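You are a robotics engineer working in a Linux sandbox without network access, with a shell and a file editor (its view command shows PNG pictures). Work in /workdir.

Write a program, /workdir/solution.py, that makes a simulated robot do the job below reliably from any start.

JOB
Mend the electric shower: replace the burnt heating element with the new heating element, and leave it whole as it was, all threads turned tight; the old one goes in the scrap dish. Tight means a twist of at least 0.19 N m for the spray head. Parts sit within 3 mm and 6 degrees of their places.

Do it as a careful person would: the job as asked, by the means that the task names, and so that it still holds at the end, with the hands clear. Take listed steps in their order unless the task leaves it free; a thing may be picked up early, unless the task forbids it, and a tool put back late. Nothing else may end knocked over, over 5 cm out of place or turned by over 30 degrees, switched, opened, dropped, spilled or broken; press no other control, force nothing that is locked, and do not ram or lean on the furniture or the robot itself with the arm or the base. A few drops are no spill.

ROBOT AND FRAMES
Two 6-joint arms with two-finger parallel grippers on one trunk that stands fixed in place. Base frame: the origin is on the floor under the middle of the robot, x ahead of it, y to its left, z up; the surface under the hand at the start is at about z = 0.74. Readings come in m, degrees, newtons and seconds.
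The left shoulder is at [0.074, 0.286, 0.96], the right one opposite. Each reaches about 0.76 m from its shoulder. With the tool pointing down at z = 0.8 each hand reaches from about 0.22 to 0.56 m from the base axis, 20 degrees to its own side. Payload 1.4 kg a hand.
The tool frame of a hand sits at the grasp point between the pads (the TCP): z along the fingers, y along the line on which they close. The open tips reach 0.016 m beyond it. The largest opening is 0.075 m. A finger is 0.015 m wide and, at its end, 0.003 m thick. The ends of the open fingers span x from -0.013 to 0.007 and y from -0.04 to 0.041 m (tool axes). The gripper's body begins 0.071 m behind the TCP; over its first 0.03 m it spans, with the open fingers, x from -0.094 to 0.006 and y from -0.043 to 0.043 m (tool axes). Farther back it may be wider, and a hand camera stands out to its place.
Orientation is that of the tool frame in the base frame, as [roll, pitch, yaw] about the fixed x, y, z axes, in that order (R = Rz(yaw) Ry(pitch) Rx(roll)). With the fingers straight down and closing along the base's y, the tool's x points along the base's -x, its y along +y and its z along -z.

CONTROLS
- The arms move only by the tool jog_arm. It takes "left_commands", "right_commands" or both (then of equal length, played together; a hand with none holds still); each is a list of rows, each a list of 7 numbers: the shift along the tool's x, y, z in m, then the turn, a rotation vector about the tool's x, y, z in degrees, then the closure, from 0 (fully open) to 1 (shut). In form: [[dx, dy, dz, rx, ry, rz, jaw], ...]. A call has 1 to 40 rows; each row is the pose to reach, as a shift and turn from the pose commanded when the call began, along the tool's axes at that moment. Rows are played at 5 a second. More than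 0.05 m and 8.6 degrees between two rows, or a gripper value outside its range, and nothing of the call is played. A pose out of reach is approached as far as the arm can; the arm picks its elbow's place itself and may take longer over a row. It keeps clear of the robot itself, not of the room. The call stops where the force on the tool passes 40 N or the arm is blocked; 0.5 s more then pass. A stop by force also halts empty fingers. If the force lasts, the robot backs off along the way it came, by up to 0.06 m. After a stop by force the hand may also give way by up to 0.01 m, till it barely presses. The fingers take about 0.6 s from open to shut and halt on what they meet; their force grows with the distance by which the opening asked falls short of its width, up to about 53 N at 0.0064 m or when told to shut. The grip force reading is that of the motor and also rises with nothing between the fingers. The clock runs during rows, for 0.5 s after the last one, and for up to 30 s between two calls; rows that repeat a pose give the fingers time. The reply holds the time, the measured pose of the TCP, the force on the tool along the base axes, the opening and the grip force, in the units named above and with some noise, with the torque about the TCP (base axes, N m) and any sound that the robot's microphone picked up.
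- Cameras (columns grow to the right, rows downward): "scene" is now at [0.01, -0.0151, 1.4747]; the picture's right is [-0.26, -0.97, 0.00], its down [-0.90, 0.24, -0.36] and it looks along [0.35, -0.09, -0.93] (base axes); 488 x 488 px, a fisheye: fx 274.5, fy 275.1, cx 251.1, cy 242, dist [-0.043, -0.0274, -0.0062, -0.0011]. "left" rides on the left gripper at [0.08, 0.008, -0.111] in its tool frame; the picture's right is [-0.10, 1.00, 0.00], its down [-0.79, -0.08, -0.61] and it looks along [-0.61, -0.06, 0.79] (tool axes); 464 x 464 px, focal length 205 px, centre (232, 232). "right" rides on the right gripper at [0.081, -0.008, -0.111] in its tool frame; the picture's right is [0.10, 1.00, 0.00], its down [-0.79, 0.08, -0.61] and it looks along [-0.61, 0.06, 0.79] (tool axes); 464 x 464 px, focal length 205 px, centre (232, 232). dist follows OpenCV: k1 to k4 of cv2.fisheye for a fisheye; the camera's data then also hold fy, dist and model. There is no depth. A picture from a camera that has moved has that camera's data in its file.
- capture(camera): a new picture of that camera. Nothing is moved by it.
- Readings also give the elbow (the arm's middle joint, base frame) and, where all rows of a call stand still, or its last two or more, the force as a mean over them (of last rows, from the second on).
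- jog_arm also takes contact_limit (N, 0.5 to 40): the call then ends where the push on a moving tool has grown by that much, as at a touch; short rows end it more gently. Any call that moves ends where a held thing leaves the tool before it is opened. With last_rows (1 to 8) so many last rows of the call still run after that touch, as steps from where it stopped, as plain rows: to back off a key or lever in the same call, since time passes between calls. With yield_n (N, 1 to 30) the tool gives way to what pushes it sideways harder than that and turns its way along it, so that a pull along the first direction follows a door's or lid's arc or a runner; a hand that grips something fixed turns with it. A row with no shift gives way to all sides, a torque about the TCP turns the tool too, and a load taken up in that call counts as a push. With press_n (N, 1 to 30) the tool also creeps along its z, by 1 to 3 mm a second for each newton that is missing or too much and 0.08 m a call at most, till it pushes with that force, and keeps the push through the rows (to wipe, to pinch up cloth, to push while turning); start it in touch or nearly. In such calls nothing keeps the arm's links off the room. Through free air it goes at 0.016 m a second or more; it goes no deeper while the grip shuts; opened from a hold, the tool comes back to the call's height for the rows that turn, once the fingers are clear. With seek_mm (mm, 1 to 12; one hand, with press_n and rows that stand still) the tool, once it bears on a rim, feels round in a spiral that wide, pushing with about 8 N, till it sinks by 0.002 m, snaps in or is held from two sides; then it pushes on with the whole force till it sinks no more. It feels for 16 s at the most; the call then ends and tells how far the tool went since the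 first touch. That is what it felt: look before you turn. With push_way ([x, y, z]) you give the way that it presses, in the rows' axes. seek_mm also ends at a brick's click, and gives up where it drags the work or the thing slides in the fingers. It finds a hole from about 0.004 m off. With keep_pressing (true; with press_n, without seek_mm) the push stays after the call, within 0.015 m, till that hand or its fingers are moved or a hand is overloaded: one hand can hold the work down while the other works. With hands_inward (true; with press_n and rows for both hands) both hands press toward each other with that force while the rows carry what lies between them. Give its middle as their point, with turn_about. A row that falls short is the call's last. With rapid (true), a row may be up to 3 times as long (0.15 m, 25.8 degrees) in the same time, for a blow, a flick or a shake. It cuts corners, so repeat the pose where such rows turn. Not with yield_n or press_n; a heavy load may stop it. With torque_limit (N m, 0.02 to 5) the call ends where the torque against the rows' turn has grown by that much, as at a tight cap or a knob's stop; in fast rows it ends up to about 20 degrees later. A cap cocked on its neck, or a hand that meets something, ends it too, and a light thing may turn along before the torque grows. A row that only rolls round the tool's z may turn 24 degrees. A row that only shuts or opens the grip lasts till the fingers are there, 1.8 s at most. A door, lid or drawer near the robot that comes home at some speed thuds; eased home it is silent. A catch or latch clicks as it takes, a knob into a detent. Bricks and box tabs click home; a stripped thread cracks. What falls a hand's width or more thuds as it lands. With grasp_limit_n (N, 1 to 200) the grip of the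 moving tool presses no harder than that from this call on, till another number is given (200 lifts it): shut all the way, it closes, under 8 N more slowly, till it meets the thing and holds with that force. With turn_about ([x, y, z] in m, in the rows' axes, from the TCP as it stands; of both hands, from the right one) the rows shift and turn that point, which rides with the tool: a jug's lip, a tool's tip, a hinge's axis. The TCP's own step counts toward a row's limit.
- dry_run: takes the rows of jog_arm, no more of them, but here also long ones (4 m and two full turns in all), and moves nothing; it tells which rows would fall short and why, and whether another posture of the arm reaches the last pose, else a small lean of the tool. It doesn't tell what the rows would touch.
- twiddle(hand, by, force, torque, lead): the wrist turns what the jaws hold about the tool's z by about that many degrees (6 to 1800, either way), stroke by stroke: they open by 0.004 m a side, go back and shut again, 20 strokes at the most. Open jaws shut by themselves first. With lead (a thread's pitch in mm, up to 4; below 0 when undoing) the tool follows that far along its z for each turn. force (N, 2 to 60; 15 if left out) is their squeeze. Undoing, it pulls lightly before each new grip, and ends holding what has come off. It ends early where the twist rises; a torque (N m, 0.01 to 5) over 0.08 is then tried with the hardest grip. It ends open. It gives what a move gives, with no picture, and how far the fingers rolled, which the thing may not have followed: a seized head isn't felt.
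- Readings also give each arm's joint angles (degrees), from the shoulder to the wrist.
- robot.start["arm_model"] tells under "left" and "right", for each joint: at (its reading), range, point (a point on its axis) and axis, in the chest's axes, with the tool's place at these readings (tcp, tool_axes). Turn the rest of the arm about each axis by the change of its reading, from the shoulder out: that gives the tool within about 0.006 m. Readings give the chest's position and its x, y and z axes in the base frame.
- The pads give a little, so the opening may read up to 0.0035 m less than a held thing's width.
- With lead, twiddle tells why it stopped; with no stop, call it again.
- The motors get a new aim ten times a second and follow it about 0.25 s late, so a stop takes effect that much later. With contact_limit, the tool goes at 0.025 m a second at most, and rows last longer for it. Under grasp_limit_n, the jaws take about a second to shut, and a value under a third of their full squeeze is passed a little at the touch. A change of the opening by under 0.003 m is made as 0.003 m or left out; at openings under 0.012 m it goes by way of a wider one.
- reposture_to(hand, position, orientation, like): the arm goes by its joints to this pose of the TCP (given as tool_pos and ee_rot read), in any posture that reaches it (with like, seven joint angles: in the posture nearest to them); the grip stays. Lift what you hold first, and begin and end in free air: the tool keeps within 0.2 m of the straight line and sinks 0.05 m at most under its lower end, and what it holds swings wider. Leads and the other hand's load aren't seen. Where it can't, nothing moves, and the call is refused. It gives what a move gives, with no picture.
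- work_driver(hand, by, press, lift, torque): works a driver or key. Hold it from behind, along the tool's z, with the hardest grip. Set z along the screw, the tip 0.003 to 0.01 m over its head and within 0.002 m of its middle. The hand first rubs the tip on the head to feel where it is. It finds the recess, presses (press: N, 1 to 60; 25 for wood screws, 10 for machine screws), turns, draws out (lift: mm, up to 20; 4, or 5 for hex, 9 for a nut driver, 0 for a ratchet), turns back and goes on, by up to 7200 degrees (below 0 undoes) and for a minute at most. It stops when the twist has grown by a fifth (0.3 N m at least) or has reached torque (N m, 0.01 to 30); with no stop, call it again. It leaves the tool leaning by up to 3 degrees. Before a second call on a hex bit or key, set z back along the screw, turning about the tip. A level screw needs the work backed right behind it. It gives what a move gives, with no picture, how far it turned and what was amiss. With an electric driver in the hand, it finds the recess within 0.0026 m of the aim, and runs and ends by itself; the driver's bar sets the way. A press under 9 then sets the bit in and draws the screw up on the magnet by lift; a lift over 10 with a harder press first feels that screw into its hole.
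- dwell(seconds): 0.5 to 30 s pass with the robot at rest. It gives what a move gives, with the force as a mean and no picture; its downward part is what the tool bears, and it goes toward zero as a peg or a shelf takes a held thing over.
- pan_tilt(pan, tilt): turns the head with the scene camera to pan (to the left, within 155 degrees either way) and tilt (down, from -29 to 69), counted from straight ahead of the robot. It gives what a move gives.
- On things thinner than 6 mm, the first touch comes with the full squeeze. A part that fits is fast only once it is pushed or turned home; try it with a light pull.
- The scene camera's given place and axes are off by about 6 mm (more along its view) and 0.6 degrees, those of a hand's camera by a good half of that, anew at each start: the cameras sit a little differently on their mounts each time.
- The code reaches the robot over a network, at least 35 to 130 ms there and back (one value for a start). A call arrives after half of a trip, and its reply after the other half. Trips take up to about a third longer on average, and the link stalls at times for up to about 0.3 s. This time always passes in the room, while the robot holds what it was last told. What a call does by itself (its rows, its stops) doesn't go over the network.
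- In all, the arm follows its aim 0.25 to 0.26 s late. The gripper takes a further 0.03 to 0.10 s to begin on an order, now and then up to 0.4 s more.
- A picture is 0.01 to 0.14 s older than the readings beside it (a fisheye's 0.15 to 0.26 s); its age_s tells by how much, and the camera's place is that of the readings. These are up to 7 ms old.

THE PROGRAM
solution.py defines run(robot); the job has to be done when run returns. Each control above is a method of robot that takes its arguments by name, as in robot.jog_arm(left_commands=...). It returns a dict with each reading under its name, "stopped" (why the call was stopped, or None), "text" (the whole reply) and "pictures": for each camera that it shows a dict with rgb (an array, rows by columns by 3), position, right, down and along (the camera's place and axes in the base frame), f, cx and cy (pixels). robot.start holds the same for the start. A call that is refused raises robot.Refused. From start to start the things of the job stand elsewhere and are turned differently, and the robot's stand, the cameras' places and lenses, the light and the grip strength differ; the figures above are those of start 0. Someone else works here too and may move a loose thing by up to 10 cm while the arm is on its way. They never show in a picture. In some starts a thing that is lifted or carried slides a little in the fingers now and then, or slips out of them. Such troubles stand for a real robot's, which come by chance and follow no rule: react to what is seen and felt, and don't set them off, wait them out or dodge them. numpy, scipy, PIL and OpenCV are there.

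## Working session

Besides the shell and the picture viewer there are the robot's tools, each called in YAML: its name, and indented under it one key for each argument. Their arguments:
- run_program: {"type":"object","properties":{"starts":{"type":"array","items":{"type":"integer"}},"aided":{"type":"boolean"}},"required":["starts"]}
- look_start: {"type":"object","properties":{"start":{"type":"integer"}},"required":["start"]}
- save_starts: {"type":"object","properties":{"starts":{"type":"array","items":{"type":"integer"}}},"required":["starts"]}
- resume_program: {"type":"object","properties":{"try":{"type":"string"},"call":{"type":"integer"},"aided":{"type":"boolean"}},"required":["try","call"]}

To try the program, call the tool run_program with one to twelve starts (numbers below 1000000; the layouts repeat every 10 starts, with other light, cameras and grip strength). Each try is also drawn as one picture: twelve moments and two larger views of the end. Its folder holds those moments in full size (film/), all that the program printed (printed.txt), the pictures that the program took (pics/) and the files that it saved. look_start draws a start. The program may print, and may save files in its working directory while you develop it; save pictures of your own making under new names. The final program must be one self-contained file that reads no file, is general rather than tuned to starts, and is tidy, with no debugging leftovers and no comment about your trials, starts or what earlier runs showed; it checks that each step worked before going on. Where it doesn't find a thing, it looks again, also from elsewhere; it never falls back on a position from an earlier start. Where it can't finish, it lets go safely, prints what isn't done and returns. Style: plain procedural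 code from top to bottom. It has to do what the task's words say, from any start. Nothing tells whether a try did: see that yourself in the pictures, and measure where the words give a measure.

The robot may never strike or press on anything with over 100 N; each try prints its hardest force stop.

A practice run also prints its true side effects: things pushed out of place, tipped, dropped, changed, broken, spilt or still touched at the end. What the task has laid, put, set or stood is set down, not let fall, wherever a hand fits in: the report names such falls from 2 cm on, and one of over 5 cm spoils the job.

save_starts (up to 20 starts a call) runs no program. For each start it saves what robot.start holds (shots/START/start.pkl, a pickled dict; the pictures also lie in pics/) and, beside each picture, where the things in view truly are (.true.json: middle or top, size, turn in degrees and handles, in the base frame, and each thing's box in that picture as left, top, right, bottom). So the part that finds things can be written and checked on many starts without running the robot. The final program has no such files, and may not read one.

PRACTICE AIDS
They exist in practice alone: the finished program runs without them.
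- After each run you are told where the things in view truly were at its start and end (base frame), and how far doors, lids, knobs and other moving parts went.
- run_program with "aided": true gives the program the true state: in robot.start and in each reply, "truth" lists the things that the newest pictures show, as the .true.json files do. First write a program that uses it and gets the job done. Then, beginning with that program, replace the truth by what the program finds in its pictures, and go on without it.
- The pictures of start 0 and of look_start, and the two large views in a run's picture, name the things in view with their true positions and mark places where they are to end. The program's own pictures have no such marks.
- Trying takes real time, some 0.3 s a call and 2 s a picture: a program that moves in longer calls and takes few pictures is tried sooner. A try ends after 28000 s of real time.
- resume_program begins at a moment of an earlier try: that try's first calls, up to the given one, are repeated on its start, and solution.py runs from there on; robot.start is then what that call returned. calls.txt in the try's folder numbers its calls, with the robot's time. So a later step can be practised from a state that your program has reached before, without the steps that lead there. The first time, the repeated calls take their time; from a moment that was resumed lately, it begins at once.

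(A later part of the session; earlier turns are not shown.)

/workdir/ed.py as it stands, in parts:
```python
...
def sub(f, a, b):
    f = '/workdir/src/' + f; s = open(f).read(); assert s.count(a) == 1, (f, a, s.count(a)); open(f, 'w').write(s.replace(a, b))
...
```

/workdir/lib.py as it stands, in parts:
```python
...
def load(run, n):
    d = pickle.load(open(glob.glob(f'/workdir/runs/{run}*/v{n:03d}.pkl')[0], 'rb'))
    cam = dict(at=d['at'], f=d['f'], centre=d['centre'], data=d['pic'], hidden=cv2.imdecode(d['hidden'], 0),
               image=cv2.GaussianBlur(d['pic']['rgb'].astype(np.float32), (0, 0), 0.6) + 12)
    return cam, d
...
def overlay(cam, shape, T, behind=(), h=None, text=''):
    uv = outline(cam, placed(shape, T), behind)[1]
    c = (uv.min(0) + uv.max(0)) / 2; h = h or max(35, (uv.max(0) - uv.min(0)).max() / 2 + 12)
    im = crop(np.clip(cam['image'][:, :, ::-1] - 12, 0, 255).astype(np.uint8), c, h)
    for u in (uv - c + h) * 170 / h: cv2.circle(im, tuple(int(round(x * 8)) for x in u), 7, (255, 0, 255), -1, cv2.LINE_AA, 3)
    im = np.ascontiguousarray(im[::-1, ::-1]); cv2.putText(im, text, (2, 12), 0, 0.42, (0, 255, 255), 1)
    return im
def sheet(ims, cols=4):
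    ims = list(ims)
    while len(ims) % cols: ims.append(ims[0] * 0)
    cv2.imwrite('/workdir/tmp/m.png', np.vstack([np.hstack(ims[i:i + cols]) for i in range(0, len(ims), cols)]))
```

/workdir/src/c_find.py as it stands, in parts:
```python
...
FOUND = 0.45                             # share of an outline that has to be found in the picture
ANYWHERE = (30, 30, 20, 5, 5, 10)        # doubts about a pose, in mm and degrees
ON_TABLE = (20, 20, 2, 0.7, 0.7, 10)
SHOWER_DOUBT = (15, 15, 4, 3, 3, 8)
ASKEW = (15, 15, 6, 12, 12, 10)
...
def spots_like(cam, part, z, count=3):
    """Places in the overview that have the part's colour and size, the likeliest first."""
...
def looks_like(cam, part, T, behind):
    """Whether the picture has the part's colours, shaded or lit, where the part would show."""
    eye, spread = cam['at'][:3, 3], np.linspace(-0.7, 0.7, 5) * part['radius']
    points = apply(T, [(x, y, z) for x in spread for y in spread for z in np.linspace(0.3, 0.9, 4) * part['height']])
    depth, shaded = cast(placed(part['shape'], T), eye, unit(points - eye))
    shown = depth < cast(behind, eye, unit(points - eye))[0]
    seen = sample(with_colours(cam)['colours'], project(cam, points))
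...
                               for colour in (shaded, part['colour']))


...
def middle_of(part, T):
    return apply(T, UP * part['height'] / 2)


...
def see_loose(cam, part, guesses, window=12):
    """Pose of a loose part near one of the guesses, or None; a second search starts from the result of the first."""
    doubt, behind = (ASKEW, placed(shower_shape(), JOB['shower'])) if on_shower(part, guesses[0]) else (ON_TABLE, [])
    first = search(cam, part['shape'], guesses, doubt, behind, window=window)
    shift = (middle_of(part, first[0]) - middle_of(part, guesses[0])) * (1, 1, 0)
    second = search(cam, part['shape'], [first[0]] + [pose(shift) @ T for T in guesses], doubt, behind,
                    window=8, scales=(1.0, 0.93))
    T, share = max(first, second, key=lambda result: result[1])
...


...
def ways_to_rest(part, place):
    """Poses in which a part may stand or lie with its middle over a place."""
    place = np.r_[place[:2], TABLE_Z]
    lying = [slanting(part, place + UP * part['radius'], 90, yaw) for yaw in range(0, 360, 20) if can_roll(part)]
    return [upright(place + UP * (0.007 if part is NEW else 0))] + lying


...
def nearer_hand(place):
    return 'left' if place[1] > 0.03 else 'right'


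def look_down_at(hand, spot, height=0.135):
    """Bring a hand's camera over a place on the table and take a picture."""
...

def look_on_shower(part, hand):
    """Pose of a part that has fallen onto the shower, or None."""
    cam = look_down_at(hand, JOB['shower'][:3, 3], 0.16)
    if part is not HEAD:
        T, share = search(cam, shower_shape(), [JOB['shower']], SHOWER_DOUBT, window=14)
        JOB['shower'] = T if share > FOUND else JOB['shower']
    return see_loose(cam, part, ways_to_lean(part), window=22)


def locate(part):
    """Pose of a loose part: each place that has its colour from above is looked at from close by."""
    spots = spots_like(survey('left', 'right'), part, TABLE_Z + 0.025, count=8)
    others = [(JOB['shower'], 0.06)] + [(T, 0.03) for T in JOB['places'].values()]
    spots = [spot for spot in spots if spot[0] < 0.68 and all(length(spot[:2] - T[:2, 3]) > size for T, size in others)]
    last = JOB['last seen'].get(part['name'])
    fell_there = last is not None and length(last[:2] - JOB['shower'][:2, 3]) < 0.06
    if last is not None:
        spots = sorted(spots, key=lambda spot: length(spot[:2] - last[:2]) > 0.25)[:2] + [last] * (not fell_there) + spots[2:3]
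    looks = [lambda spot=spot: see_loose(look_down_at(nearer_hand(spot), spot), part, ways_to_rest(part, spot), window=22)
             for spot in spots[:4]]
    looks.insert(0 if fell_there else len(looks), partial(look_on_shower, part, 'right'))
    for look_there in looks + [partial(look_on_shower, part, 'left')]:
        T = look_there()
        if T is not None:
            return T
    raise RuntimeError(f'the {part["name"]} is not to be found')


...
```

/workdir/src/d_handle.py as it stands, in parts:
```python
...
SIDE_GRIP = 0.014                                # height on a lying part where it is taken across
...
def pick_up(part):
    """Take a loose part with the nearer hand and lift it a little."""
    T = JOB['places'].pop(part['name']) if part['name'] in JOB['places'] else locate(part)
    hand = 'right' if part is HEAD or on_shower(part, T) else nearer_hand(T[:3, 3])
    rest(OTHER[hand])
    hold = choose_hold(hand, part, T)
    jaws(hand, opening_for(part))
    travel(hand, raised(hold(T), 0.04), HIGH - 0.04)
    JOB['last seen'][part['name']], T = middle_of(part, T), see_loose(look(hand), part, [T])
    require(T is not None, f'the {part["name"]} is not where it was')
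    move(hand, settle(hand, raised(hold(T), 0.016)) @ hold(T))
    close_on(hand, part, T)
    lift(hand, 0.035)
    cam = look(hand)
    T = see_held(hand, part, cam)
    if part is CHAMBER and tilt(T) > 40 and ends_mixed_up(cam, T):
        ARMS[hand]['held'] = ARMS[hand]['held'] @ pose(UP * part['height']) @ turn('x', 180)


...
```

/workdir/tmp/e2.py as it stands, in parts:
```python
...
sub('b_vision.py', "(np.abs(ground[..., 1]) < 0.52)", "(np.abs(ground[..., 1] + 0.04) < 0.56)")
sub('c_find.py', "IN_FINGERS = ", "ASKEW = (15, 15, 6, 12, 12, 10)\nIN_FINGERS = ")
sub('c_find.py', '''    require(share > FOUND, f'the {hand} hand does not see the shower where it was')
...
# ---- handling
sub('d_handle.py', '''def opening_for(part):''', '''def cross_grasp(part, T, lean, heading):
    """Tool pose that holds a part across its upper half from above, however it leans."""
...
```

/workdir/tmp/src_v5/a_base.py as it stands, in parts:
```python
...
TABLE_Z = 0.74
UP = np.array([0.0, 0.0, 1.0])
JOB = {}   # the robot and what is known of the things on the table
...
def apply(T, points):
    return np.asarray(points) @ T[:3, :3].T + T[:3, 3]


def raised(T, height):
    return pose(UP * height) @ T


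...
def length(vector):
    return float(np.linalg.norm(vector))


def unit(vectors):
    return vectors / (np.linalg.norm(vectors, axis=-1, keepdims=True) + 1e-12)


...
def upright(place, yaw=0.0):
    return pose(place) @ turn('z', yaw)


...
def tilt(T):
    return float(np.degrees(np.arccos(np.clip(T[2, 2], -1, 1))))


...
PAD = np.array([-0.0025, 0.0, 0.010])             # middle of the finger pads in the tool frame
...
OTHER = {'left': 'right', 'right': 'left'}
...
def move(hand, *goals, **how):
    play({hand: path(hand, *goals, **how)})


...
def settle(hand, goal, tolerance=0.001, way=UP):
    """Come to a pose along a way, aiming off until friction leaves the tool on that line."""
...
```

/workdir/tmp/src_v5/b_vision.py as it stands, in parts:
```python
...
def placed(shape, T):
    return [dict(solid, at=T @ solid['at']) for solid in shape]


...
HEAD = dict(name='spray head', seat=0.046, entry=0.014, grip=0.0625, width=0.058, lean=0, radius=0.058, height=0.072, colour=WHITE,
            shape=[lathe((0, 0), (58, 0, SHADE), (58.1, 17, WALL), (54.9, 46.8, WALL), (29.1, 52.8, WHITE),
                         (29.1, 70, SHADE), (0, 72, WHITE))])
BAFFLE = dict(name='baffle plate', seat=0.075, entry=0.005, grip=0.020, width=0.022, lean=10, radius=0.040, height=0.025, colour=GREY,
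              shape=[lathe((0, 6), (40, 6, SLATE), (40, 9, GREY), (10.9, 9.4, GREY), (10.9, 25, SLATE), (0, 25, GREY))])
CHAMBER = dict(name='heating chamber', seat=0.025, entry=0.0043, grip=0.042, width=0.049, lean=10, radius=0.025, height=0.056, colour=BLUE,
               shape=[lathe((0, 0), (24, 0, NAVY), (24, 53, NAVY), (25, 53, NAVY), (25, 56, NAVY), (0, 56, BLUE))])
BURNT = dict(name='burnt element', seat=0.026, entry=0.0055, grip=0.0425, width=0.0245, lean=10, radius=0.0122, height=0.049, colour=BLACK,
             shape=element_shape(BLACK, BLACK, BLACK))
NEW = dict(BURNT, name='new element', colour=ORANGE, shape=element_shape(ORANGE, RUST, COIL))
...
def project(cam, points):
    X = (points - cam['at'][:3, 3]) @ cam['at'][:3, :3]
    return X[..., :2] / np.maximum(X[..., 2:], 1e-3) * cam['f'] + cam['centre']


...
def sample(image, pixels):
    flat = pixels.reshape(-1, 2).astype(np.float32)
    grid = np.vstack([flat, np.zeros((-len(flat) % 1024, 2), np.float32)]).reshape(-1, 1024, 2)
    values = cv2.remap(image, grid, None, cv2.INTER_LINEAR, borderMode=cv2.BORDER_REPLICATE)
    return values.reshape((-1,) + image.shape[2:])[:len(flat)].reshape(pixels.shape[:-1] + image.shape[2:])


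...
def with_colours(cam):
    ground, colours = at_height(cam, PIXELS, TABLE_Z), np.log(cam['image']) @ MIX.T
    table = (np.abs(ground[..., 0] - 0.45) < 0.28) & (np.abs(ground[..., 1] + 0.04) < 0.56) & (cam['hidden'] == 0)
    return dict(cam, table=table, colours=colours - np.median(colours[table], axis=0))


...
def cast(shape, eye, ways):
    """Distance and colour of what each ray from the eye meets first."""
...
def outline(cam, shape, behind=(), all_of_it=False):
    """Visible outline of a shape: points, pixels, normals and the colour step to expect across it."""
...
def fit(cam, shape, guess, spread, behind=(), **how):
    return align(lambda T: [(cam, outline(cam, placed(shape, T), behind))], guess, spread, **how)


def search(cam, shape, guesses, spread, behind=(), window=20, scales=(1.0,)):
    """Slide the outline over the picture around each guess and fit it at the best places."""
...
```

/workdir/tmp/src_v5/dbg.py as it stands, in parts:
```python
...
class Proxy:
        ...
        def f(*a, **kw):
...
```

View /workdir/tmp/m.png

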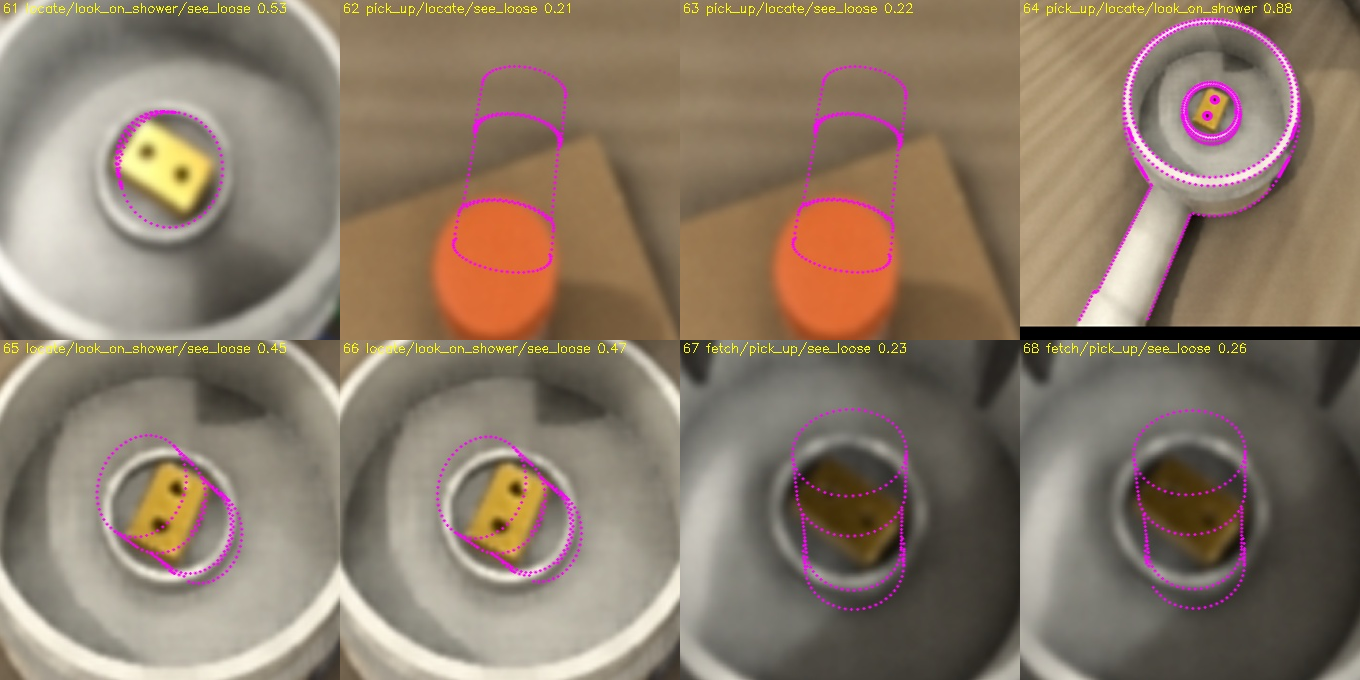

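```bash
cd /workdir; grep -n "^v2[789]\|^v3[0-9]\|offset\|locate" runs/049_start29/log.txt | cut -c1-190 | head -24;  grep "offset" runs/049_start29/log.txt; cat > tmp/t2.py <<'E'
from lib import *
JOB['loose']=0; JOB['fitted']=[]
ims=[]
for n in (29,62):
    cam,d=load('049_start29',n)
    im=np.clip(cam['image'][:, :, ::-1] - 12, 0, 255).astype(np.uint8).copy()
    for T,c in ((upright((0.473,-0.317,0.747)),(0,255,0)),(d['T'],(255,0,255))):
        for u in outline(cam,placed(NEW['shape'],T))[1]: cv2.circle(im,tuple(int(x) for x in u),0,c,-1)
    ims.append(im[::-1,::-1])
    for dx,dy in ((0,0),(-0.02,0),(-0.02,-0.01),(-0.03,0)):
        T,s=search(cam,NEW['shape'],[upright((0.473+dx,-0.317+dy,0.747))],ON_TABLE,window=22,scales=(1,0.93,0.85)); print(n,s,T[:3,3]*1000)
    T,s=search(cam,NEW['shape'],[T],(20,20,15,3,3,10),window=8,scales=(1,0.93,0.85)); print(n,s,T[:3,3]*1000,tilt(T))
    ims.append(cv2.resize(overlay(cam,NEW['shape'],T),(464,464)))
sheet(ims,2)
E
python3 - < tmp/t2.py
```

```text
199:v27 scrap/lay/see_loose share 0.89 [551.7 194.6 752.1] yaw-141.9 tilt[-44.7 -35.9]
200:v28 scrap/lay/see_loose share 0.90 [551.7 194.7 751.9] yaw-141.5 tilt[-44.7 -35.9]
206:  #184 t274 locate/look_down_at/jaws r n1 p[ 274.2 -382.1  983.9] lag[ 1.4  1.8 -1.2][-0.1 -0.   0.1] F[0.6, 0.2, -0.5] T[-0.02, 0.01, -0.01] w0.0749 
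208:v29 pick_up/locate/see_loose share 0.21 [ 458.1 -325.8  752.2] yaw170.7 tilt[57.  -5.8]
209:v30 pick_up/locate/see_loose share 0.21 [ 458.1 -325.7  752.3] yaw172.0 tilt[57.  -5.8]
212:v31 pick_up/locate/look_on_shower share 0.71 [384.1 -31.1 740.6] yaw103.5 tilt[-0.5 -0.5]
213:v32 locate/look_on_shower/see_loose share 0.49 [378.4 -33.  756.9] yaw-0.5 tilt[ -5.6 -10.6]
214:v33 locate/look_on_shower/see_loose share 0.52 [376.1 -34.1 751.3] yaw0.1 tilt[-0.7 -6.8]
218:v34 pick_up/locate/look_on_shower share 0.87 [383.8 -34.  736.9] yaw103.6 tilt[-0.4 -0. ]
219:v35 locate/look_on_shower/see_loose share 0.70 [389.  -40.2 759.1] yaw119.5 tilt[-17.   24.7]
220:v36 locate/look_on_shower/see_loose share 0.72 [387.7 -32.8 767.6] yaw118.9 tilt[-20.   19.7]
224:v37 fetch/pick_up/see_loose share 0.27 [376.2 -37.1 767.4] yaw119.9 tilt[-18.1   8.4]
225:v38 fetch/pick_up/see_loose share 0.28 [373.2 -36.1 771. ] yaw120.4 tilt[-15.9   6.7]
239:v39 pick_up/locate/look_on_shower share 0.72 [383.1 -31.5 739.8] yaw103.5 tilt[-0.3 -0.3]
240:v40 locate/look_on_shower/see_loose share 0.47 [377.9 -33.6 753.9] yaw-0.5 tilt[-5.6 -9. ]
241:v41 locate/look_on_shower/see_loose share 0.51 [375.3 -34.3 748.9] yaw0.1 tilt[-0.5 -6.2]
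242:  #214 t313 locate/look_down_at/jaws r n1 p[393.1 -10.9 921.3] lag[ 0.1  1.7 -0.2][ 0.  -0.  -0.1] F[-0.5, -0.8, -0.1] T[0.01, 0.03, 0.0] w0.0737 
244:v42 pick_up/locate/see_loose share 0.22 [ 457.9 -327.   751.9] yaw171.1 tilt[ 55.9 -12.6]
245:v43 pick_up/locate/see_loose share 0.23 [ 457.9 -327.1  752. ] yaw175.1 tilt[56.7 -7.9]
249:v44 pick_up/locate/look_on_shower share 0.87 [383.5 -33.6 737. ] yaw103.5 tilt[-0.2 -0. ]
250:v45 locate/look_on_shower/see_loose share 0.54 [381.7 -39.2 762.4] yaw119.5 tilt[-16.6  23.6]
251:v46 locate/look_on_shower/see_loose share 0.69 [384.4 -42.5 757.1] yaw119.3 tilt[-18.1  24.9]
270:v49 pick_up/locate/look_on_shower share 0.73 [383.9 -30.8 740.9] yaw103.6 tilt[-0.4 -0.5]
271:v50 locate/look_on_shower/see_loose share 0.49 [378.8 -32.5 755.8] yaw-0.6 tilt[ -6. -10.]
left offset [ 1.4  1.2 -0.5  2.7  1.8 -0.2] mount [ 0.8 -1.7  4.8]
right offset [-1.7  0.4  1.5  4.3 -0.3  1.8] mount [-2.3 -2.5  5.3]
29 0.5686679492095356 [ 448.6 -326.7  745.2]
29 0.5729202252066908 [ 448.6 -326.7  745.3]
29 0.5738126659312472 [ 448.6 -326.7  745.3]
29 0.5699629775732461 [ 448.6 -326.7  745.1]
29 0.6000374592511323 [ 449.2 -326.8  741.3] 0.9040753354319541
62 0.5796496615799781 [ 448.  -329.2  745.7]
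62 0.5794474995661535 [ 448.  -329.2  745.7]
62 0.581475903950204 [ 448.  -329.2  745.7]
62 0.5803172325921574 [ 448.  -329.2  745.7]
62 0.5990751879938577 [ 448.9 -329.3  740.1] 1.2239918330914
```

View /workdir/tmp/m.png

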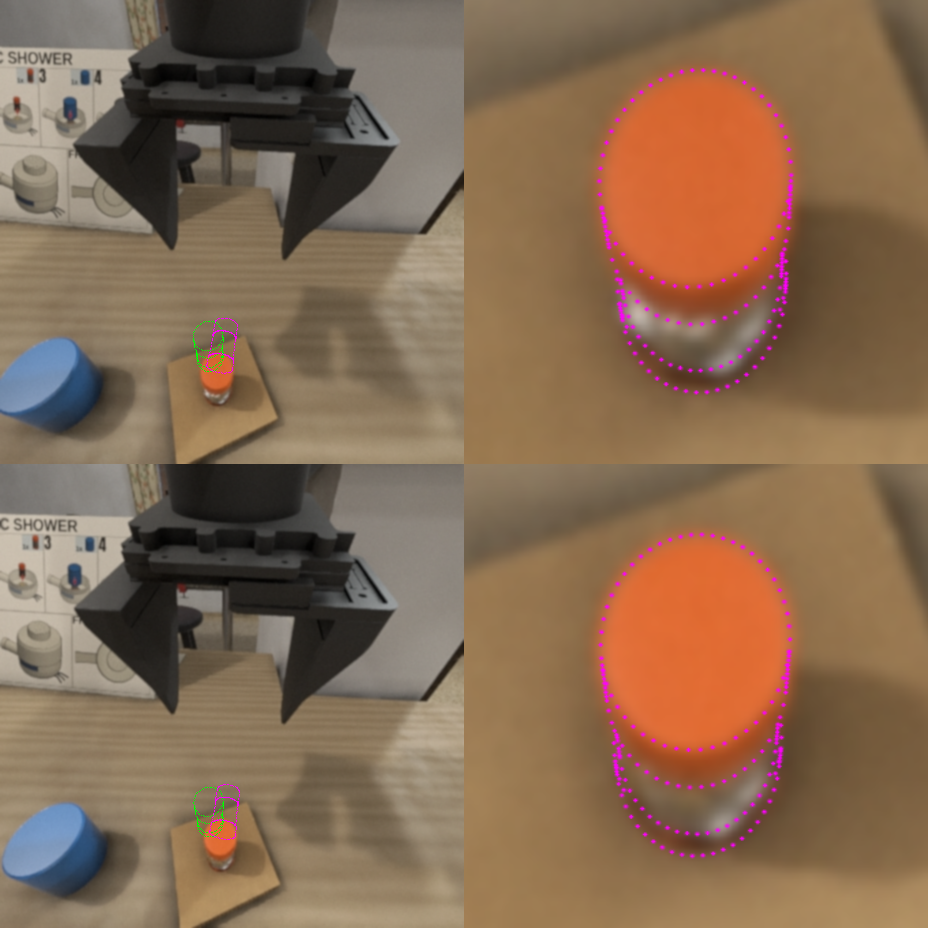

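```bash
cd /workdir; cat > tmp/t2.py <<'E'
from lib import *
import collections
from multiprocessing import Pool
JOB['loose']=0; JOB['fitted']=[]
def alike(cam, part, T, behind, tol):
    eye, spread = cam['at'][:3, 3], np.linspace(-0.7, 0.7, 5) * part['radius']
    points = apply(T, [(x, y, z) for x in spread for y in spread for z in np.linspace(0.3, 0.9, 4) * part['height']])
    depth, shaded = cast(placed(part['shape'], T), eye, unit(points - eye))
    shown = depth < cast(behind, eye, unit(points - eye))[0]
    seen = sample(with_colours(cam)['colours'], project(cam, points))
    ok=np.logical_or(*((np.abs(seen - colour) < tol).all(axis=1) for colour in (shaded, part['colour'])))
    return ok[shown].mean() if shown.any() else 0
def one(f):
    d=pickle.load(open(f,'rb'))
    if 'see_loose' not in d['tag'] or not d['truth']: return
    part=next((p for p in (HEAD,BAFFLE,CHAMBER,BURNT,NEW) if len(p['shape'][0]['colours'])==len(d['shape'][0]['colours']) and np.allclose(p['shape'][0]['colours'],d['shape'][0]['colours'])),None)
    if part is None: return
    cam,d=load(f.split('/')[-2],int(f[-7:-4]))
    s=fit(cam,d['shape'],d['T'],ASKEW,d['behind'],reaches=(1,))[1]
    if s<0.42: return
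    key={'new element':'new heat','burnt element':'burnt'}.get(part['name'],part['name'])
    tr=[t for t in d['truth'] if t['name'].startswith(key) and 'centre' in t]
    true=bool(tr) and length(np.array(tr[0]['centre'][:2])-middle_of(part,d['T'])[:2])<0.05
    return part['name'],true,f[14:25]+':'+f[-7:-4],round(s,2),[alike(cam,part,d['T'],d['behind'],t) for t in ((0.45,0.5,0.2),(0.5,0.4,0.2),(0.55,0.35,0.17))]
fs=[f for r in ('043','046','047','048','049') for f in sorted(glob.glob(f'/workdir/runs/{r}*/v*.pkl'))]
res=collections.defaultdict(list)
for r in map(one,fs):
    if r: res[r[:2]].append(r[2:])
np.set_printoptions(precision=2)
for k,v in sorted(res.items()):
    a=np.array([x[2] for x in v]); print(k,len(v),'min',a.min(0),'med',np.median(a,0),'max',a.max(0),'share',min(x[1] for x in v),max(x[1] for x in v), [x[:2] for x in sorted(v,key=lambda x:x[2][1]*(1 if k[1] else -1))[:3]])
E
python3 - < tmp/t2.py; nproc
```

```text
('baffle plate', True) 50 min [0.62 0.71 0.78] med [0.99 1.   1.  ] max [1. 1. 1.] share 0.61 0.83 [('047_start14:006', 0.61), ('047_start14:007', 0.61), ('047_start14:005', 0.83)]
('burnt element', False) 2 min [0.26 0.33 0.44] med [0.26 0.34 0.44] max [0.26 0.34 0.44] share 0.65 0.66 [('043_start19:027', 0.66), ('043_start19:026', 0.65)]
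('burnt element', True) 74 min [0.56 0.64 0.58] med [0.83 0.9  0.84] max [0.99 1.   1.  ] share 0.52 0.96 [('043_start17:024', 0.6), ('043_start17:025', 0.85), ('049_start21:025', 0.94)]
('heating chamber', True) 80 min [0.53 0.48 0.32] med [0.99 1.   1.  ] max [1. 1. 1.] share 0.69 0.93 [('043_start15:049', 0.88), ('043_start15:047', 0.87), ('043_start15:048', 0.88)]
('new element', False) 16 min [0. 0. 0.] med [0. 0. 0.] max [0.11 0.13 0.14] share 0.45 0.73 [('049_start29:065', 0.45), ('049_start29:066', 0.47), ('049_start29:041', 0.51)]
('new element', True) 94 min [0.58 0.58 0.5 ] med [0.84 0.85 0.84] max [0.95 0.96 0.95] share 0.56 0.87 [('049_start28:029', 0.64), ('049_start28:030', 0.65), ('043_start16:033', 0.77)]
('spray head', True) 44 min [0.79 0.86 0.91] med [0.99 0.99 1.  ] max [1. 1. 1.] share 0.58 0.83 [('046_start14:006', 0.66), ('046_start14:007', 0.66), ('046_start14:004', 0.58)]
2
```

```bash
cd /workdir; python3 - <<'E'
from ed import *
sub('c_find.py',"""    return shown.any() and any((np.abs((seen - colour)[shown].mean(axis=0)) < (0.45, 0.5, 0.3)).all()
                               for colour in (shaded, part['colour']))""","""    alike = np.any([(np.abs(seen - colour) < (0.45, 0.5, 0.2)).all(axis=1) for colour in (shaded, part['colour'])], axis=0)
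    return (alike & shown).sum() > 0.4 * shown.sum()""")
sub('c_find.py',"part, ways_to_rest(part, spot), window=22)","part, ways_to_rest(part, spot), window=48)")
E
cat > tmp/t2.py <<'E'
from lib import *
import time
JOB['loose']=0; JOB['fitted']=[]; JOB['shower']=upright((2,2,0))
rng=np.random.default_rng(0)
for f in [f for r in ('043','049') for f in sorted(glob.glob(f'/workdir/runs/{r}*/v*.pkl'))]:
    d=pickle.load(open(f,'rb'))
    if d['tag']!='pick_up/locate/see_loose' or int(f[-7:-4])%2: continue
    part=next((p for p in (HEAD,BAFFLE,CHAMBER,BURNT,NEW) if len(p['shape'][0]['colours'])==len(d['shape'][0]['colours']) and np.allclose(p['shape'][0]['colours'],d['shape'][0]['colours'])),None)
    cam,d=load(f.split('/')[-2],int(f[-7:-4])); m=middle_of(part,d['T']); out=[]; t=time.time()
    for k in range(3):
        a=rng.uniform(0,6.28); T=see_loose(cam,part,ways_to_rest(part,m+0.055*np.array([np.cos(a),np.sin(a),0])),window=48)
        out.append('none' if T is None else f"{length(middle_of(part,T)-m)*1000:.0f}mm/{np.degrees(np.arccos(np.clip(T[:3,2]@d['T'][:3,2],-1,1))):.0f}")
    print(f[14:25],f[-7:-4],part['name'],round(tilt(d['T'])),out,round((time.time()-t)/3,1))
E
python3 - < tmp/t2.py
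```

```text
043_start10 026 new element 0 ['1mm/0', '1mm/0', '1mm/0'] 0.6
043_start11 030 new element 91 ['2mm/1', '0mm/0', '0mm/1'] 0.6
043_start12 030 new element 1 ['0mm/0', '1mm/0', '0mm/0'] 0.6
043_start13 028 new element 0 ['0mm/0', '0mm/0', '0mm/0'] 0.6
043_start15 028 new element 1 ['1mm/0', '1mm/0', 'none'] 0.6
043_start15 046 heating chamber 0 ['0mm/0', '0mm/0', '0mm/0'] 0.5
043_start15 048 heating chamber 1 ['0mm/0', '0mm/0', '0mm/0'] 0.5
043_start15 050 heating chamber 0 ['0mm/0', '0mm/0', '0mm/0'] 0.5
043_start16 032 new element 90 ['0mm/0', '0mm/0', '0mm/0'] 0.6
043_start17 026 new element 0 ['1mm/0', '0mm/0', '0mm/0'] 0.6
043_start18 018 baffle plate 0 ['0mm/0', '0mm/0', '0mm/0'] 0.2
043_start18 032 new element 91 ['1mm/1', '0mm/1', '1mm/1'] 0.6
043_start18 074 baffle plate 0 ['0mm/0', '0mm/0', '0mm/0'] 0.2
043_start18 094 spray head 0 ['9mm/1', 'none', '9mm/1'] 0.2
043_start18 096 spray head 0 ['0mm/0', '0mm/0', '0mm/0'] 0.2
043_start19 026 burnt element 90 ['none', 'none', 'none'] 0.5
043_start19 028 burnt element 90 ['1mm/0', '1mm/0', '1mm/0'] 0.6
043_start19 036 new element 0 ['none', '0mm/0', '0mm/0'] 0.6
049_start14 028 new element 90 ['0mm/0', '0mm/0', '0mm/0'] 0.6
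049_start15 028 new element 0 ['0mm/0', '0mm/0', '0mm/0'] 0.6
049_start16 032 new element 90 ['0mm/0', '0mm/0', '0mm/0'] 0.6
049_start20 028 new element 1 ['0mm/0', '0mm/0', '0mm/0'] 0.5
049_start21 026 new element 90 ['2mm/0', '1mm/1', '1mm/1'] 0.6
049_start22 030 new element 1 ['0mm/0', '0mm/0', '0mm/0'] 0.7
049_start23 028 new element 0 ['0mm/0', '2mm/0', '2mm/0'] 0.6
049_start24 028 new element 90 ['0mm/1', '1mm/1', '1mm/1'] 0.7
049_start26 028 burnt element 90 ['20mm/180', '2mm/0', '2mm/0'] 0.5
049_start26 042 new element 89 ['0mm/0', '0mm/0', '0mm/0'] 0.6
049_start27 030 new element 0 ['1mm/0', 'none', '1mm/0'] 0.6
049_start28 028 new element 91 ['0mm/0', '1mm/1', '0mm/0'] 0.6
049_start29 030 new element 90 ['none', '37mm/90', '37mm/90'] 0.6
049_start29 042 new element 90 ['none', '36mm/90', '36mm/90'] 0.6
049_start29 052 new element 90 ['38mm/90', '37mm/90', 'none'] 0.6
049_start29 062 new element 90 ['38mm/90', '38mm/90', 'none'] 0.6
```

```bash
cd /workdir; awk '/^== 8 /,/^== 9 /' runs/049_start26/log.txt | grep -v "dry" | cut -c1-200 | sed 's/lag.*w0/w0/' | head -70
```

```text
== 8 call 173 t=254.8 electric  [0.355, -0.014, 0.77] y-74.0 t0 [0.74, 0.8] | baffle pl [0.439, -0.337, 0.752] y-93.0 t0 [0.74, 0.765] | new heati [0.549, -0.175, 0.752] y57.0 t90 [0.74, 0.765] | heat
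  #174 t259 survey/rest/travel l n16 p[246.7 335.  981.1] w0.0748 
   dish [482.6 280.1 744. ] [ 98.2 130. ]
  #176 t262 pass_across/lay/carry r n14 p[487.8  46.9 808.5] w0.024 
  #177 t264 scrap/pass_across/lay r n5 p[486.6  47.9 768.3] w0.024 
  #178 t265 lay/let_go/jaws r n1 p[486.5  47.6 767.5] w0.049 
  #179 t266 scrap/pass_across/lay r n4 p[468.1  33.  840.1] w0.049 
  #180 t267 lay/look_down_at/jaws r n1 p[468.6  33.2 841.4] w0.075 
  #181 t270 lay/look_down_at/travel r n10 p[457.4  25.6 881.1] w0.075 
v24 pass_across/lay/see_loose share 0.75 [496.9  59.3 756.6] yaw-141.9 tilt[-44.7 -35.9]
v25 pass_across/lay/see_loose share 0.96 [499.5  61.4 757.8] yaw-141.3 tilt[-44.6 -36. ]
  #183 t274 pick_up/rest/travel r n15 p[ 237.4 -376.7  980.5] w0.075 
  #185 t276 pass_across/pick_up/jaws l n1 p[247.1 336.1 981.4] w0.0488 
  #186 t282 pass_across/pick_up/travel l n27 p[488.   40.8 826.9] w0.0488 
v26 pass_across/pick_up/see_loose share 0.67 [508.4  72.7 753.7] yaw-147.7 tilt[-44.3 -36.3]
v27 pass_across/pick_up/see_loose share 0.70 [507.5  72.1 752.2] yaw44.5 tilt[-44.3 -36.3]
  #188 t283 pass_across/pick_up/settle l n3 p[495.1  50.7 796.3] w0.0488 
  #189 t284 scrap/pass_across/pick_up l n1 p[497.6  48.7 779.7] w0.0488 
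  #190 t285 close_on/grip/jaws l n1 p[503.3  45.3 785.1] w0.0 
TROUBLE lay the burnt element in the dish the fingers missed the burnt element
  #191 t286 get_clear/relax l n1 p[503.   45.6 785.3] w0.0 
  #191 t286 get_clear/relax r n1 p[ 237.8 -376.9  980.5] w0.075 
  #192 t287 get_clear/jaws r n1 p[ 237.8 -376.9  980.5] w0.075 
  #193 t288 get_clear/jaws l n1 p[503.   44.9 786. ] w0.025 
  #194 t289 get_clear l n3 p[503.3  49.5 811.4] w0.025 
  #195 t290 get_clear/lift r n1 p[ 237.8 -376.9  980.5] w0.075 
  #196 t292 get_clear/lift l n7 p[485.9  60.8 909.6] w0.025 
== 8r2 call 196 t=291.5 electric  [0.355, -0.014, 0.77] y-74.0 t0 [0.74, 0.8] | baffle pl [0.439, -0.337, 0.752] y-93.0 t0 [0.74, 0.765] | new heati [0.549, -0.175, 0.752] y57.0 t90 [0.74, 0.765] | he
  #197 t297 survey/rest/travel l n24 p[246.7 334.4 982.1] w0.025 
   dish [482.8 280.2 744. ] [ 98.5 130.2]
  #199 t298 locate/look_down_at/jaws r n1 p[ 237.8 -376.9  980.5] w0.075 
  #200 t301 look_down_at/travel r n13 p[ 552.8 -157.3  881.1] w0.075 
v28 pick_up/locate/see_loose share 0.95 [ 626.4 -116.7  756.9] yaw-146.7 tilt[-46.7 -33.2]
v29 pick_up/locate/see_loose share 0.96 [ 625.3 -117.2  758.6] yaw-145.7 tilt[-46.7 -33.2]
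  #203 t303 scrap/pick_up/jaws r n1 p[ 552.7 -157.9  876.9] w0.049 
  #204 t305 scrap/pick_up/travel r n8 p[ 598.  -131.3  804.4] w0.049 
v30 scrap/pick_up/see_loose share 0.80 [ 628.6 -123.1  756.8] yaw-150.1 tilt[-46.7 -33.1]
v31 scrap/pick_up/see_loose share 0.94 [ 632.6 -120.1  753.8] yaw-145.5 tilt[-46.8 -33. ]
  #206 t307 scrap/pick_up/settle r n3 p[ 606.2 -133.9  776.2] w0.049 
  #207 t308 scrap/pick_up/settle r n2 p[ 602.7 -136.6  770.1] w0.049 
  #208 t309 scrap/pick_up/settle r n2 p[ 604.5 -135.3  770.7] w0.049 
  #209 t309 scrap/pick_up r n1 p[ 603.8 -135.   755.2] w0.049 
  #210 t310 close_on/grip/jaws r n1 p[ 604.  -135.2  754.1] w0.024 
  #211 t312 scrap/pick_up/lift r n3 p[ 601.2 -134.9  777.4] w0.024 
v32 scrap/pick_up/see_held share 0.97 [ 630.6 -120.   777.1] yaw-174.3 tilt[-46.8 -33.1]
   dish [482.6 280.1 744. ] [ 98.2 130. ]
  #214 t315 pass_across/lay/carry r n13 p[489.1  50.9 795.1] w0.0238 
  #215 t317 scrap/pass_across/lay r n5 p[489.9  52.7 758.1] w0.0238 
  #216 t318 lay/let_go/jaws r n1 p[490.6  52.5 757.9] w0.0488 
  #217 t319 scrap/pass_across/lay r n4 p[479.  40. 834.] w0.0488 
  #218 t320 lay/look_down_at/jaws r n1 p[477.8  40.9 835.3] w0.0748 
  #219 t323 lay/look_down_at/travel r n8 p[453.7  19.7 885.8] w0.0748 
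v33 pass_across/lay/see_loose share 0.95 [518.1  72.5 753.8] yaw-139.7 tilt[-43.8 -37. ]
v34 pass_across/lay/see_loose share 0.95 [517.8  72.2 754.4] yaw-139.7 tilt[-43.7 -37. ]
  #221 t327 pick_up/rest/travel r n15 p[ 234.4 -377.3  980.2] w0.0748 
  #223 t328 pass_across/pick_up/jaws l n1 p[246.3 334.8 981.9] w0.049 
  #224 t334 pass_across/pick_up/travel l n27 p[504.9  52.7 821.9] w0.049 
v35 pass_across/pick_up/see_loose share 0.68 [513.7  80.6 749.1] yaw-139.3 tilt[-43.3 -37.5]
v36 pass_across/pick_up/see_loose share 0.84 [511.8  79.1 744.8] yaw40.0 tilt[-43.7 -37.1]
  #226 t335 pass_across/pick_up/settle l n3 p[499.1  57.8 783.4] w0.049 
  #227 t336 pass_across/pick_up/settle l n2 p[499.5  57.8 784.7] w0.049 
  #228 t337 pass_across/pick_up/settle l n2 p[500.8  56.6 787.3] w0.049 
  #229 t338 pass_across/pick_up/settle l n2 p[500.8  57.8 785.4] w0.049 
  #230 t339 scrap/pass_across/pick_up l n1 p[502.   57.5 774. ] w0.049 
  #231 t340 close_on/grip/jaws l n1 p[501.7  58.1 772.3] w0.0232 
  #232 t342 pass_across/pick_up/lift l n3 p[500.2  59.4 799.7] w0.0232 
v37 pass_across/pick_up/see_held share 0.90 [510.9  80.9 771.2] yaw61.5 tilt[-43.6 -37. ]
  #234 t347 scrap/look_into_dish/carry l n25 p[440.8 267.1 871.7] w0.0232 
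v38 scrap/look_into_dish/see_held share 0.92 [441.  278.9 845.9] yaw-6.5 tilt[51.1 -3. ]
   dish [472.3 299.3 744. ] [ 97.8 127.6]
```

```bash
cd /workdir; cat > tmp/t2.py <<'E'
from lib import *
JOB['loose']=0; JOB['fitted']=[]; JOB['shower']=upright((2,2,0))
for f in [f for r in ('043','049') for f in sorted(glob.glob(f'/workdir/runs/{r}*/v*.pkl'))]:
    d=pickle.load(open(f,'rb'))
    if 'pick_up/see_held' not in d['tag']: continue
    part=next((p for p in (HEAD,BAFFLE,CHAMBER,BURNT,NEW) if len(p['shape'][0]['colours'])==len(d['shape'][0]['colours']) and np.allclose(p['shape'][0]['colours'],d['shape'][0]['colours'])),None)
    if part['radius']>0.02 and '049_start2' not in f: continue
    run,n=f.split('/')[-2],int(f[-7:-4])
    cam,dh=load(run,n); hand=min(OTHER,key=lambda h:length(dh['tools'][h][:3,3]-dh['T'][:3,3]))
    Th,sh=search(cam,part['shape'],[dh['T']],(8,8,8,3,3,1),window=6,scales=(0.93,1,1.07))
    want=apply(Th,UP*(SIDE_GRIP if tilt(Th)>40 else part['grip'])); dz=(apply(dh['tools'][hand],PAD)-want)[2]*1000
    cam,d=load(run,n-1); T0=d['T']; s0=fit(cam,part['shape'],T0,ON_TABLE,reaches=(1,))[1]; out=[]
    for z,t in ((6,0.7),(8,2)):
        T,s=search(cam,part['shape'],[T0],(20,20,z,t,t,10),window=8,scales=(1,0.93,1.07)); out.append(f"{s:.2f} dz{(T[2,3]-T0[2,3])*1000:5.1f}")
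    print(run[4:],hand[0],part['name'][:5],'lying' if tilt(T0)>40 else 'stand',f"z{T0[2,3]*1000:.0f} s{s0:.2f} |",' | '.join(out),f"| pads high by {dz:.1f}")
E
python3 - < tmp/t2.py | sort -k3,4
```

```text
start20 r baffl stand z737 s0.73 | 0.74 dz -0.2 | 0.74 dz -0.2 | pads high by -0.0
start21 r baffl stand z737 s0.70 | 0.71 dz -0.2 | 0.71 dz -0.2 | pads high by 1.8
start22 r baffl stand z737 s0.72 | 0.73 dz -0.2 | 0.73 dz -0.1 | pads high by 0.5
start23 r baffl stand z738 s0.73 | 0.73 dz -0.2 | 0.73 dz -0.0 | pads high by 1.7
start24 r baffl stand z738 s0.76 | 0.77 dz -0.2 | 0.77 dz -0.2 | pads high by -2.3
start26 r baffl stand z738 s0.73 | 0.73 dz -0.2 | 0.73 dz -0.1 | pads high by -1.0
start27 r baffl stand z738 s0.74 | 0.74 dz -0.2 | 0.74 dz -0.1 | pads high by -0.3
start28 r baffl stand z737 s0.71 | 0.71 dz -0.2 | 0.71 dz  0.0 | pads high by 0.6
start16 l burnt lying z747 s0.94 | 0.94 dz -0.8 | 0.95 dz -1.0 | pads high by 3.7
start16 l burnt lying z749 s0.87 | 0.92 dz -3.2 | 0.92 dz -2.1 | pads high by 1.6
start19 l burnt lying z756 s0.82 | 0.83 dz  0.3 | 0.86 dz  0.7 | pads high by -2.8
start26 l burnt lying z745 s0.84 | 0.94 dz -3.8 | 0.94 dz -2.6 | pads high by 5.0
start26 r burnt lying z754 s0.94 | 0.94 dz -0.4 | 0.95 dz -0.4 | pads high by -0.8
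start20 r heati stand z736 s0.90 | 0.90 dz -0.0 | 0.90 dz -0.0 | pads high by -0.8
start21 r heati stand z735 s0.91 | 0.91 dz -0.1 | 0.91 dz -0.1 | pads high by -2.3
start22 r heati stand z736 s0.87 | 0.87 dz  0.1 | 0.87 dz -0.0 | pads high by -2.0
start23 r heati stand z736 s0.88 | 0.88 dz  0.1 | 0.88 dz -0.0 | pads high by -0.2
start24 r heati stand z737 s0.87 | 0.88 dz  0.1 | 0.88 dz -0.0 | pads high by -2.7
start26 r heati stand z737 s0.92 | 0.92 dz  0.0 | 0.92 dz -0.0 | pads high by -1.3
start27 r heati stand z737 s0.90 | 0.90 dz -0.0 | 0.90 dz  0.0 | pads high by -1.8
start28 r heati stand z734 s0.89 | 0.89 dz  0.1 | 0.89 dz  0.1 | pads high by 1.1
start10 r new e stand z743 s0.66 | 0.65 dz -0.0 | 0.66 dz -0.4 | pads high by -2.5
start11 r new e lying z750 s0.87 | 0.87 dz  0.2 | 0.87 dz  0.4 | pads high by -0.8
start12 r new e stand z742 s0.61 | 0.62 dz -0.3 | 0.62 dz -0.5 | pads high by 0.5
start13 r new e stand z745 s0.72 | 0.72 dz -0.5 | 0.72 dz -0.4 | pads high by -0.6
start14 r new e lying z752 s0.81 | 0.82 dz  0.0 | 0.82 dz  0.5 | pads high by 0.5
start15 r new e stand z746 s0.72 | 0.72 dz -0.5 | 0.72 dz -0.0 | pads high by -0.8
start15 r new e stand z746 s0.73 | 0.74 dz -0.5 | 0.74 dz -0.4 | pads high by -0.8
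start16 r new e lying z751 s0.74 | 0.75 dz  0.4 | 0.75 dz  0.3 | pads high by 0.7
start16 r new e lying z751 s0.76 | 0.76 dz  0.0 | 0.76 dz  0.1 | pads high by -1.6
start16 r new e lying z752 s0.78 | 0.78 dz -0.0 | 0.78 dz  0.1 | pads high by -2.5
start17 r new e stand z745 s0.69 | 0.69 dz -0.5 | 0.69 dz -0.0 | pads high by -2.2
start18 r new e lying z750 s0.77 | 0.78 dz -0.1 | 0.78 dz -0.8 | pads high by 0.6
start18 r new e lying z751 s0.65 | 0.66 dz  0.2 | 0.65 dz  0.0 | pads high by -3.3
start19 r new e stand z741 s0.67 | 0.68 dz -0.7 | 0.68 dz -0.4 | pads high by -1.9
start20 r new e stand z743 s0.67 | 0.67 dz -0.1 | 0.67 dz -0.5 | pads high by -2.2
start21 r new e lying z748 s0.80 | 0.81 dz  0.0 | 0.80 dz -0.1 | pads high by -0.3
start22 r new e stand z743 s0.68 | 0.68 dz -0.2 | 0.69 dz -0.1 | pads high by 3.5
start23 r new e stand z742 s0.65 | 0.65 dz  0.5 | 0.66 dz -0.8 | pads high by 2.1
start24 r new e lying z751 s0.78 | 0.78 dz  0.1 | 0.78 dz  0.0 | pads high by 0.4
start26 r new e lying z752 s0.77 | 0.77 dz -0.1 | 0.78 dz  0.0 | pads high by -2.2
start26 r new e lying z752 s0.80 | 0.80 dz  0.4 | 0.81 dz  1.0 | pads high by -1.7
start27 r new e stand z744 s0.66 | 0.66 dz -0.7 | 0.67 dz -0.2 | pads high by -1.1
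start28 r new e lying z749 s0.57 | 0.58 dz -1.2 | 0.60 dz -1.0 | pads high by -1.0
start28 r new e lying z751 s0.65 | 0.65 dz  0.2 | 0.65 dz  0.2 | pads high by -1.8
start20 r spray stand z739 s0.79 | 0.79 dz  0.0 | 0.79 dz  0.0 | pads high by -0.1
start21 r spray stand z739 s0.76 | 0.76 dz -0.0 | 0.76 dz -0.0 | pads high by -1.7
start22 r spray stand z739 s0.72 | 0.72 dz -0.0 | 0.72 dz -0.0 | pads high by 1.1
start23 r spray stand z738 s0.72 | 0.72 dz -0.1 | 0.72 dz -0.1 | pads high by 0.1
start24 r spray stand z739 s0.82 | 0.82 dz  0.1 | 0.82 dz  0.0 | pads high by 0.6
start26 r spray stand z738 s0.83 | 0.83 dz -0.0 | 0.83 dz -0.0 | pads high by -0.7
start27 r spray stand z738 s0.73 | 0.73 dz  0.0 | 0.73 dz -0.1 | pads high by -0.3
start28 r spray stand z738 s0.67 | 0.68 dz  0.1 | 0.68 dz  0.0 | pads high by -1.1
```

```bash
cd /workdir; python3 - <<'E'
from ed import *
sub('c_find.py',"ON_TABLE = (20, 20, 2, 0.7, 0.7, 10)","ON_TABLE = (20, 20, 5, 1, 1, 10)")
sub('c_find.py',"scales=(1.0, 0.93))","scales=(1.0, 0.92, 1.08))")
sub('d_handle.py',"    move(hand, settle(hand, raised(hold(T), 0.016)) @ hold(T))\n","    move(hand, settle(hand, raised(hold(T), 0.016)) @ raised(hold(T), -0.002 * (tilt(T) > 60)))\n")
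E
cat > tmp/t2.py <<'E'
from lib import *
JOB['loose']=0; JOB['fitted']=[]; JOB['shower']=upright((2,2,0))
for a,b in ((25,26),(34,35)):
    G=load('049_start26',a)[1]['T']; cam,d=load('049_start26',b)
    T=see_loose(cam,BURNT,[G]); print(T[:3,3]*1000, tilt(T), fit(cam,BURNT['shape'],T,ON_TABLE,reaches=(1,))[1])
rng=np.random.default_rng(1); bad=0;n=0
for f in [f for r in ('043','049') for f in sorted(glob.glob(f'/workdir/runs/{r}*/v*.pkl'))]:
    d=pickle.load(open(f,'rb'))
    if not d['tag'].endswith(('pick_up/locate/see_loose','lay/see_loose')) or int(f[-7:-4])%2: continue
    part=next((p for p in (HEAD,BAFFLE,CHAMBER,BURNT,NEW) if len(p['shape'][0]['colours'])==len(d['shape'][0]['colours']) and np.allclose(p['shape'][0]['colours'],d['shape'][0]['colours'])),None)
    cam,d=load(f.split('/')[-2],int(f[-7:-4])); m=middle_of(part,d['T']); out=[]
    for k in range(2):
        a=rng.uniform(0,6.28); T=see_loose(cam,part,ways_to_rest(part,m+0.04*np.array([np.cos(a),np.sin(a),0])),window=48); n+=1
        if T is None or length(middle_of(part,T)-m)>0.008 or T[:3,2]@d['T'][:3,2]<0.98: out.append('none' if T is None else f"{length(middle_of(part,T)-m)*1000:.0f}mm/{np.degrees(np.arccos(np.clip(T[:3,2]@d['T'][:3,2],-1,1))):.0f}")
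    if out: print(f[14:25],f[-7:-4],part['name'],round(tilt(d['T'])),out)
print(n)
E
python3 - < tmp/t2.py
```

```text
[503.7  68.9 746.6] 89.5619893103214 0.7720278782902623
[510.1  78.1 741.7] 91.47896958120523 0.94047373883878
043_start10 024 burnt element 89 ['30mm/89']
043_start13 026 burnt element 89 ['7mm/180']
043_start15 026 burnt element 89 ['none']
043_start16 030 burnt element 89 ['none']
043_start17 024 burnt element 90 ['11mm/3', '11mm/3']
043_start18 030 burnt element 89 ['none']
043_start18 094 spray head 0 ['9mm/1', '9mm/1']
043_start19 024 burnt element 90 ['20mm/2', '31mm/1']
043_start19 026 burnt element 90 ['none', 'none']
049_start14 026 burnt element 90 ['257mm/136']
049_start16 036 new element 90 ['12mm/6', '11mm/6']
049_start20 028 new element 1 ['none']
049_start21 024 burnt element 90 ['11mm/180', '11mm/180']
049_start21 026 new element 90 ['8mm/3']
049_start23 026 burnt element 90 ['5mm/179']
049_start24 026 burnt element 90 ['249mm/131']
049_start29 030 new element 90 ['35mm/89', '35mm/89']
049_start29 042 new element 90 ['35mm/90', '35mm/90']
049_start29 052 new element 90 ['none', '36mm/89']
049_start29 062 new element 90 ['36mm/89', '36mm/89']
126
```

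```bash
cd /workdir; python3 - <<'E'
from ed import *
sub('c_find.py',"def look_on_shower(part, hand):",'''def see_near(cam, part, spot, ways=None):
    """Pose of a part that stands or lies near a place, or None; it is sought where the picture has its colour."""
    alike = [place for place in spots_like(with_colours(cam), part, TABLE_Z + 0.025) if length((place - spot)[:2]) < 0.1]
    poses = (see_loose(cam, part, ways_to_rest(part, place), window=22) for place in alike[:2] + [spot])
    return next((T for T in poses if T is not None), None)


def look_on_shower(part, hand):''')
sub('c_find.py',"def see_near(cam, part, spot, ways=None):","def see_near(cam, part, spot):")
sub('c_find.py',"""    looks = [lambda spot=spot: see_loose(look_down_at(nearer_hand(spot), spot), part, ways_to_rest(part, spot), window=48)
             for spot in spots[:4]]""","""    looks = [lambda spot=spot: see_near(look_down_at(nearer_hand(spot), spot), part, spot) for spot in spots[:4]]""")
sub('c_find.py',"""    return T if share > (0.6 if part is BURNT else FOUND) and looks_like(cam, part, T, behind) else None""","""    near = length(middle_of(part, T) - middle_of(part, guesses[0])) < 0.08
    return T if near and share > (0.6 if part is BURNT else FOUND) and looks_like(cam, part, T, behind) else None""")
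E
cat > tmp/t2.py <<'E'
from lib import *
JOB['loose']=0; JOB['fitted']=[]; JOB['shower']=upright((2,2,0))
G=load('049_start26',25)[1]['T']; cam,d=load('049_start26',26)
T=see_loose(cam,BURNT,[G]); ims=[overlay(cam,BURNT['shape'],T)]
for k in range(2):
    T=see_loose(cam,BURNT,[T]); print(T[:3,3]*1000, tilt(T), fit(cam,BURNT['shape'],T,ON_TABLE,reaches=(1,))[1]); ims.append(overlay(cam,BURNT['shape'],T))
sheet(ims,3)
rng=np.random.default_rng(1); bad=0;n=0
for f in [f for r in ('043','049') for f in sorted(glob.glob(f'/workdir/runs/{r}*/v*.pkl'))]:
    d=pickle.load(open(f,'rb'))
    if not d['tag'].endswith(('pick_up/locate/see_loose','lay/see_loose')) or int(f[-7:-4])%2: continue
    part=next((p for p in (HEAD,BAFFLE,CHAMBER,BURNT,NEW) if len(p['shape'][0]['colours'])==len(d['shape'][0]['colours']) and np.allclose(p['shape'][0]['colours'],d['shape'][0]['colours'])),None)
    cam,d=load(f.split('/')[-2],int(f[-7:-4])); m=middle_of(part,d['T']); out=[]
    for k in range(1):
        a=rng.uniform(0,6.28); T=see_near(cam,part,m+0.06*np.array([np.cos(a),np.sin(a),0])); n+=1
        if T is None or length(middle_of(part,T)-m)>0.008 or T[:3,2]@d['T'][:3,2]<0.98: out.append('none' if T is None else f"{length(middle_of(part,T)-m)*1000:.0f}mm/{np.degrees(np.arccos(np.clip(T[:3,2]@d['T'][:3,2],-1,1))):.0f}")
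    if out: print(f[14:25],f[-7:-4],part['name'],round(tilt(d['T'])),out)
print(n)
E
python3 - < tmp/t2.py
```

```text
[502.9  68.4 745.5] 89.28913131527653 0.7803230304228015
[498.7  65.5 741.3] 90.6012707567311 0.8968842980728299
043_start17 024 burnt element 90 ['13mm/3']
043_start18 094 spray head 0 ['9mm/1']
043_start19 024 burnt element 90 ['16mm/177']
043_start19 026 burnt element 90 ['none']
049_start16 036 new element 90 ['11mm/6']
049_start21 024 burnt element 90 ['10mm/180']
049_start26 040 burnt element 90 ['12mm/180']
049_start29 030 new element 90 ['35mm/89']
049_start29 042 new element 90 ['35mm/90']
049_start29 052 new element 90 ['36mm/89']
049_start29 062 new element 90 ['36mm/89']
63
```

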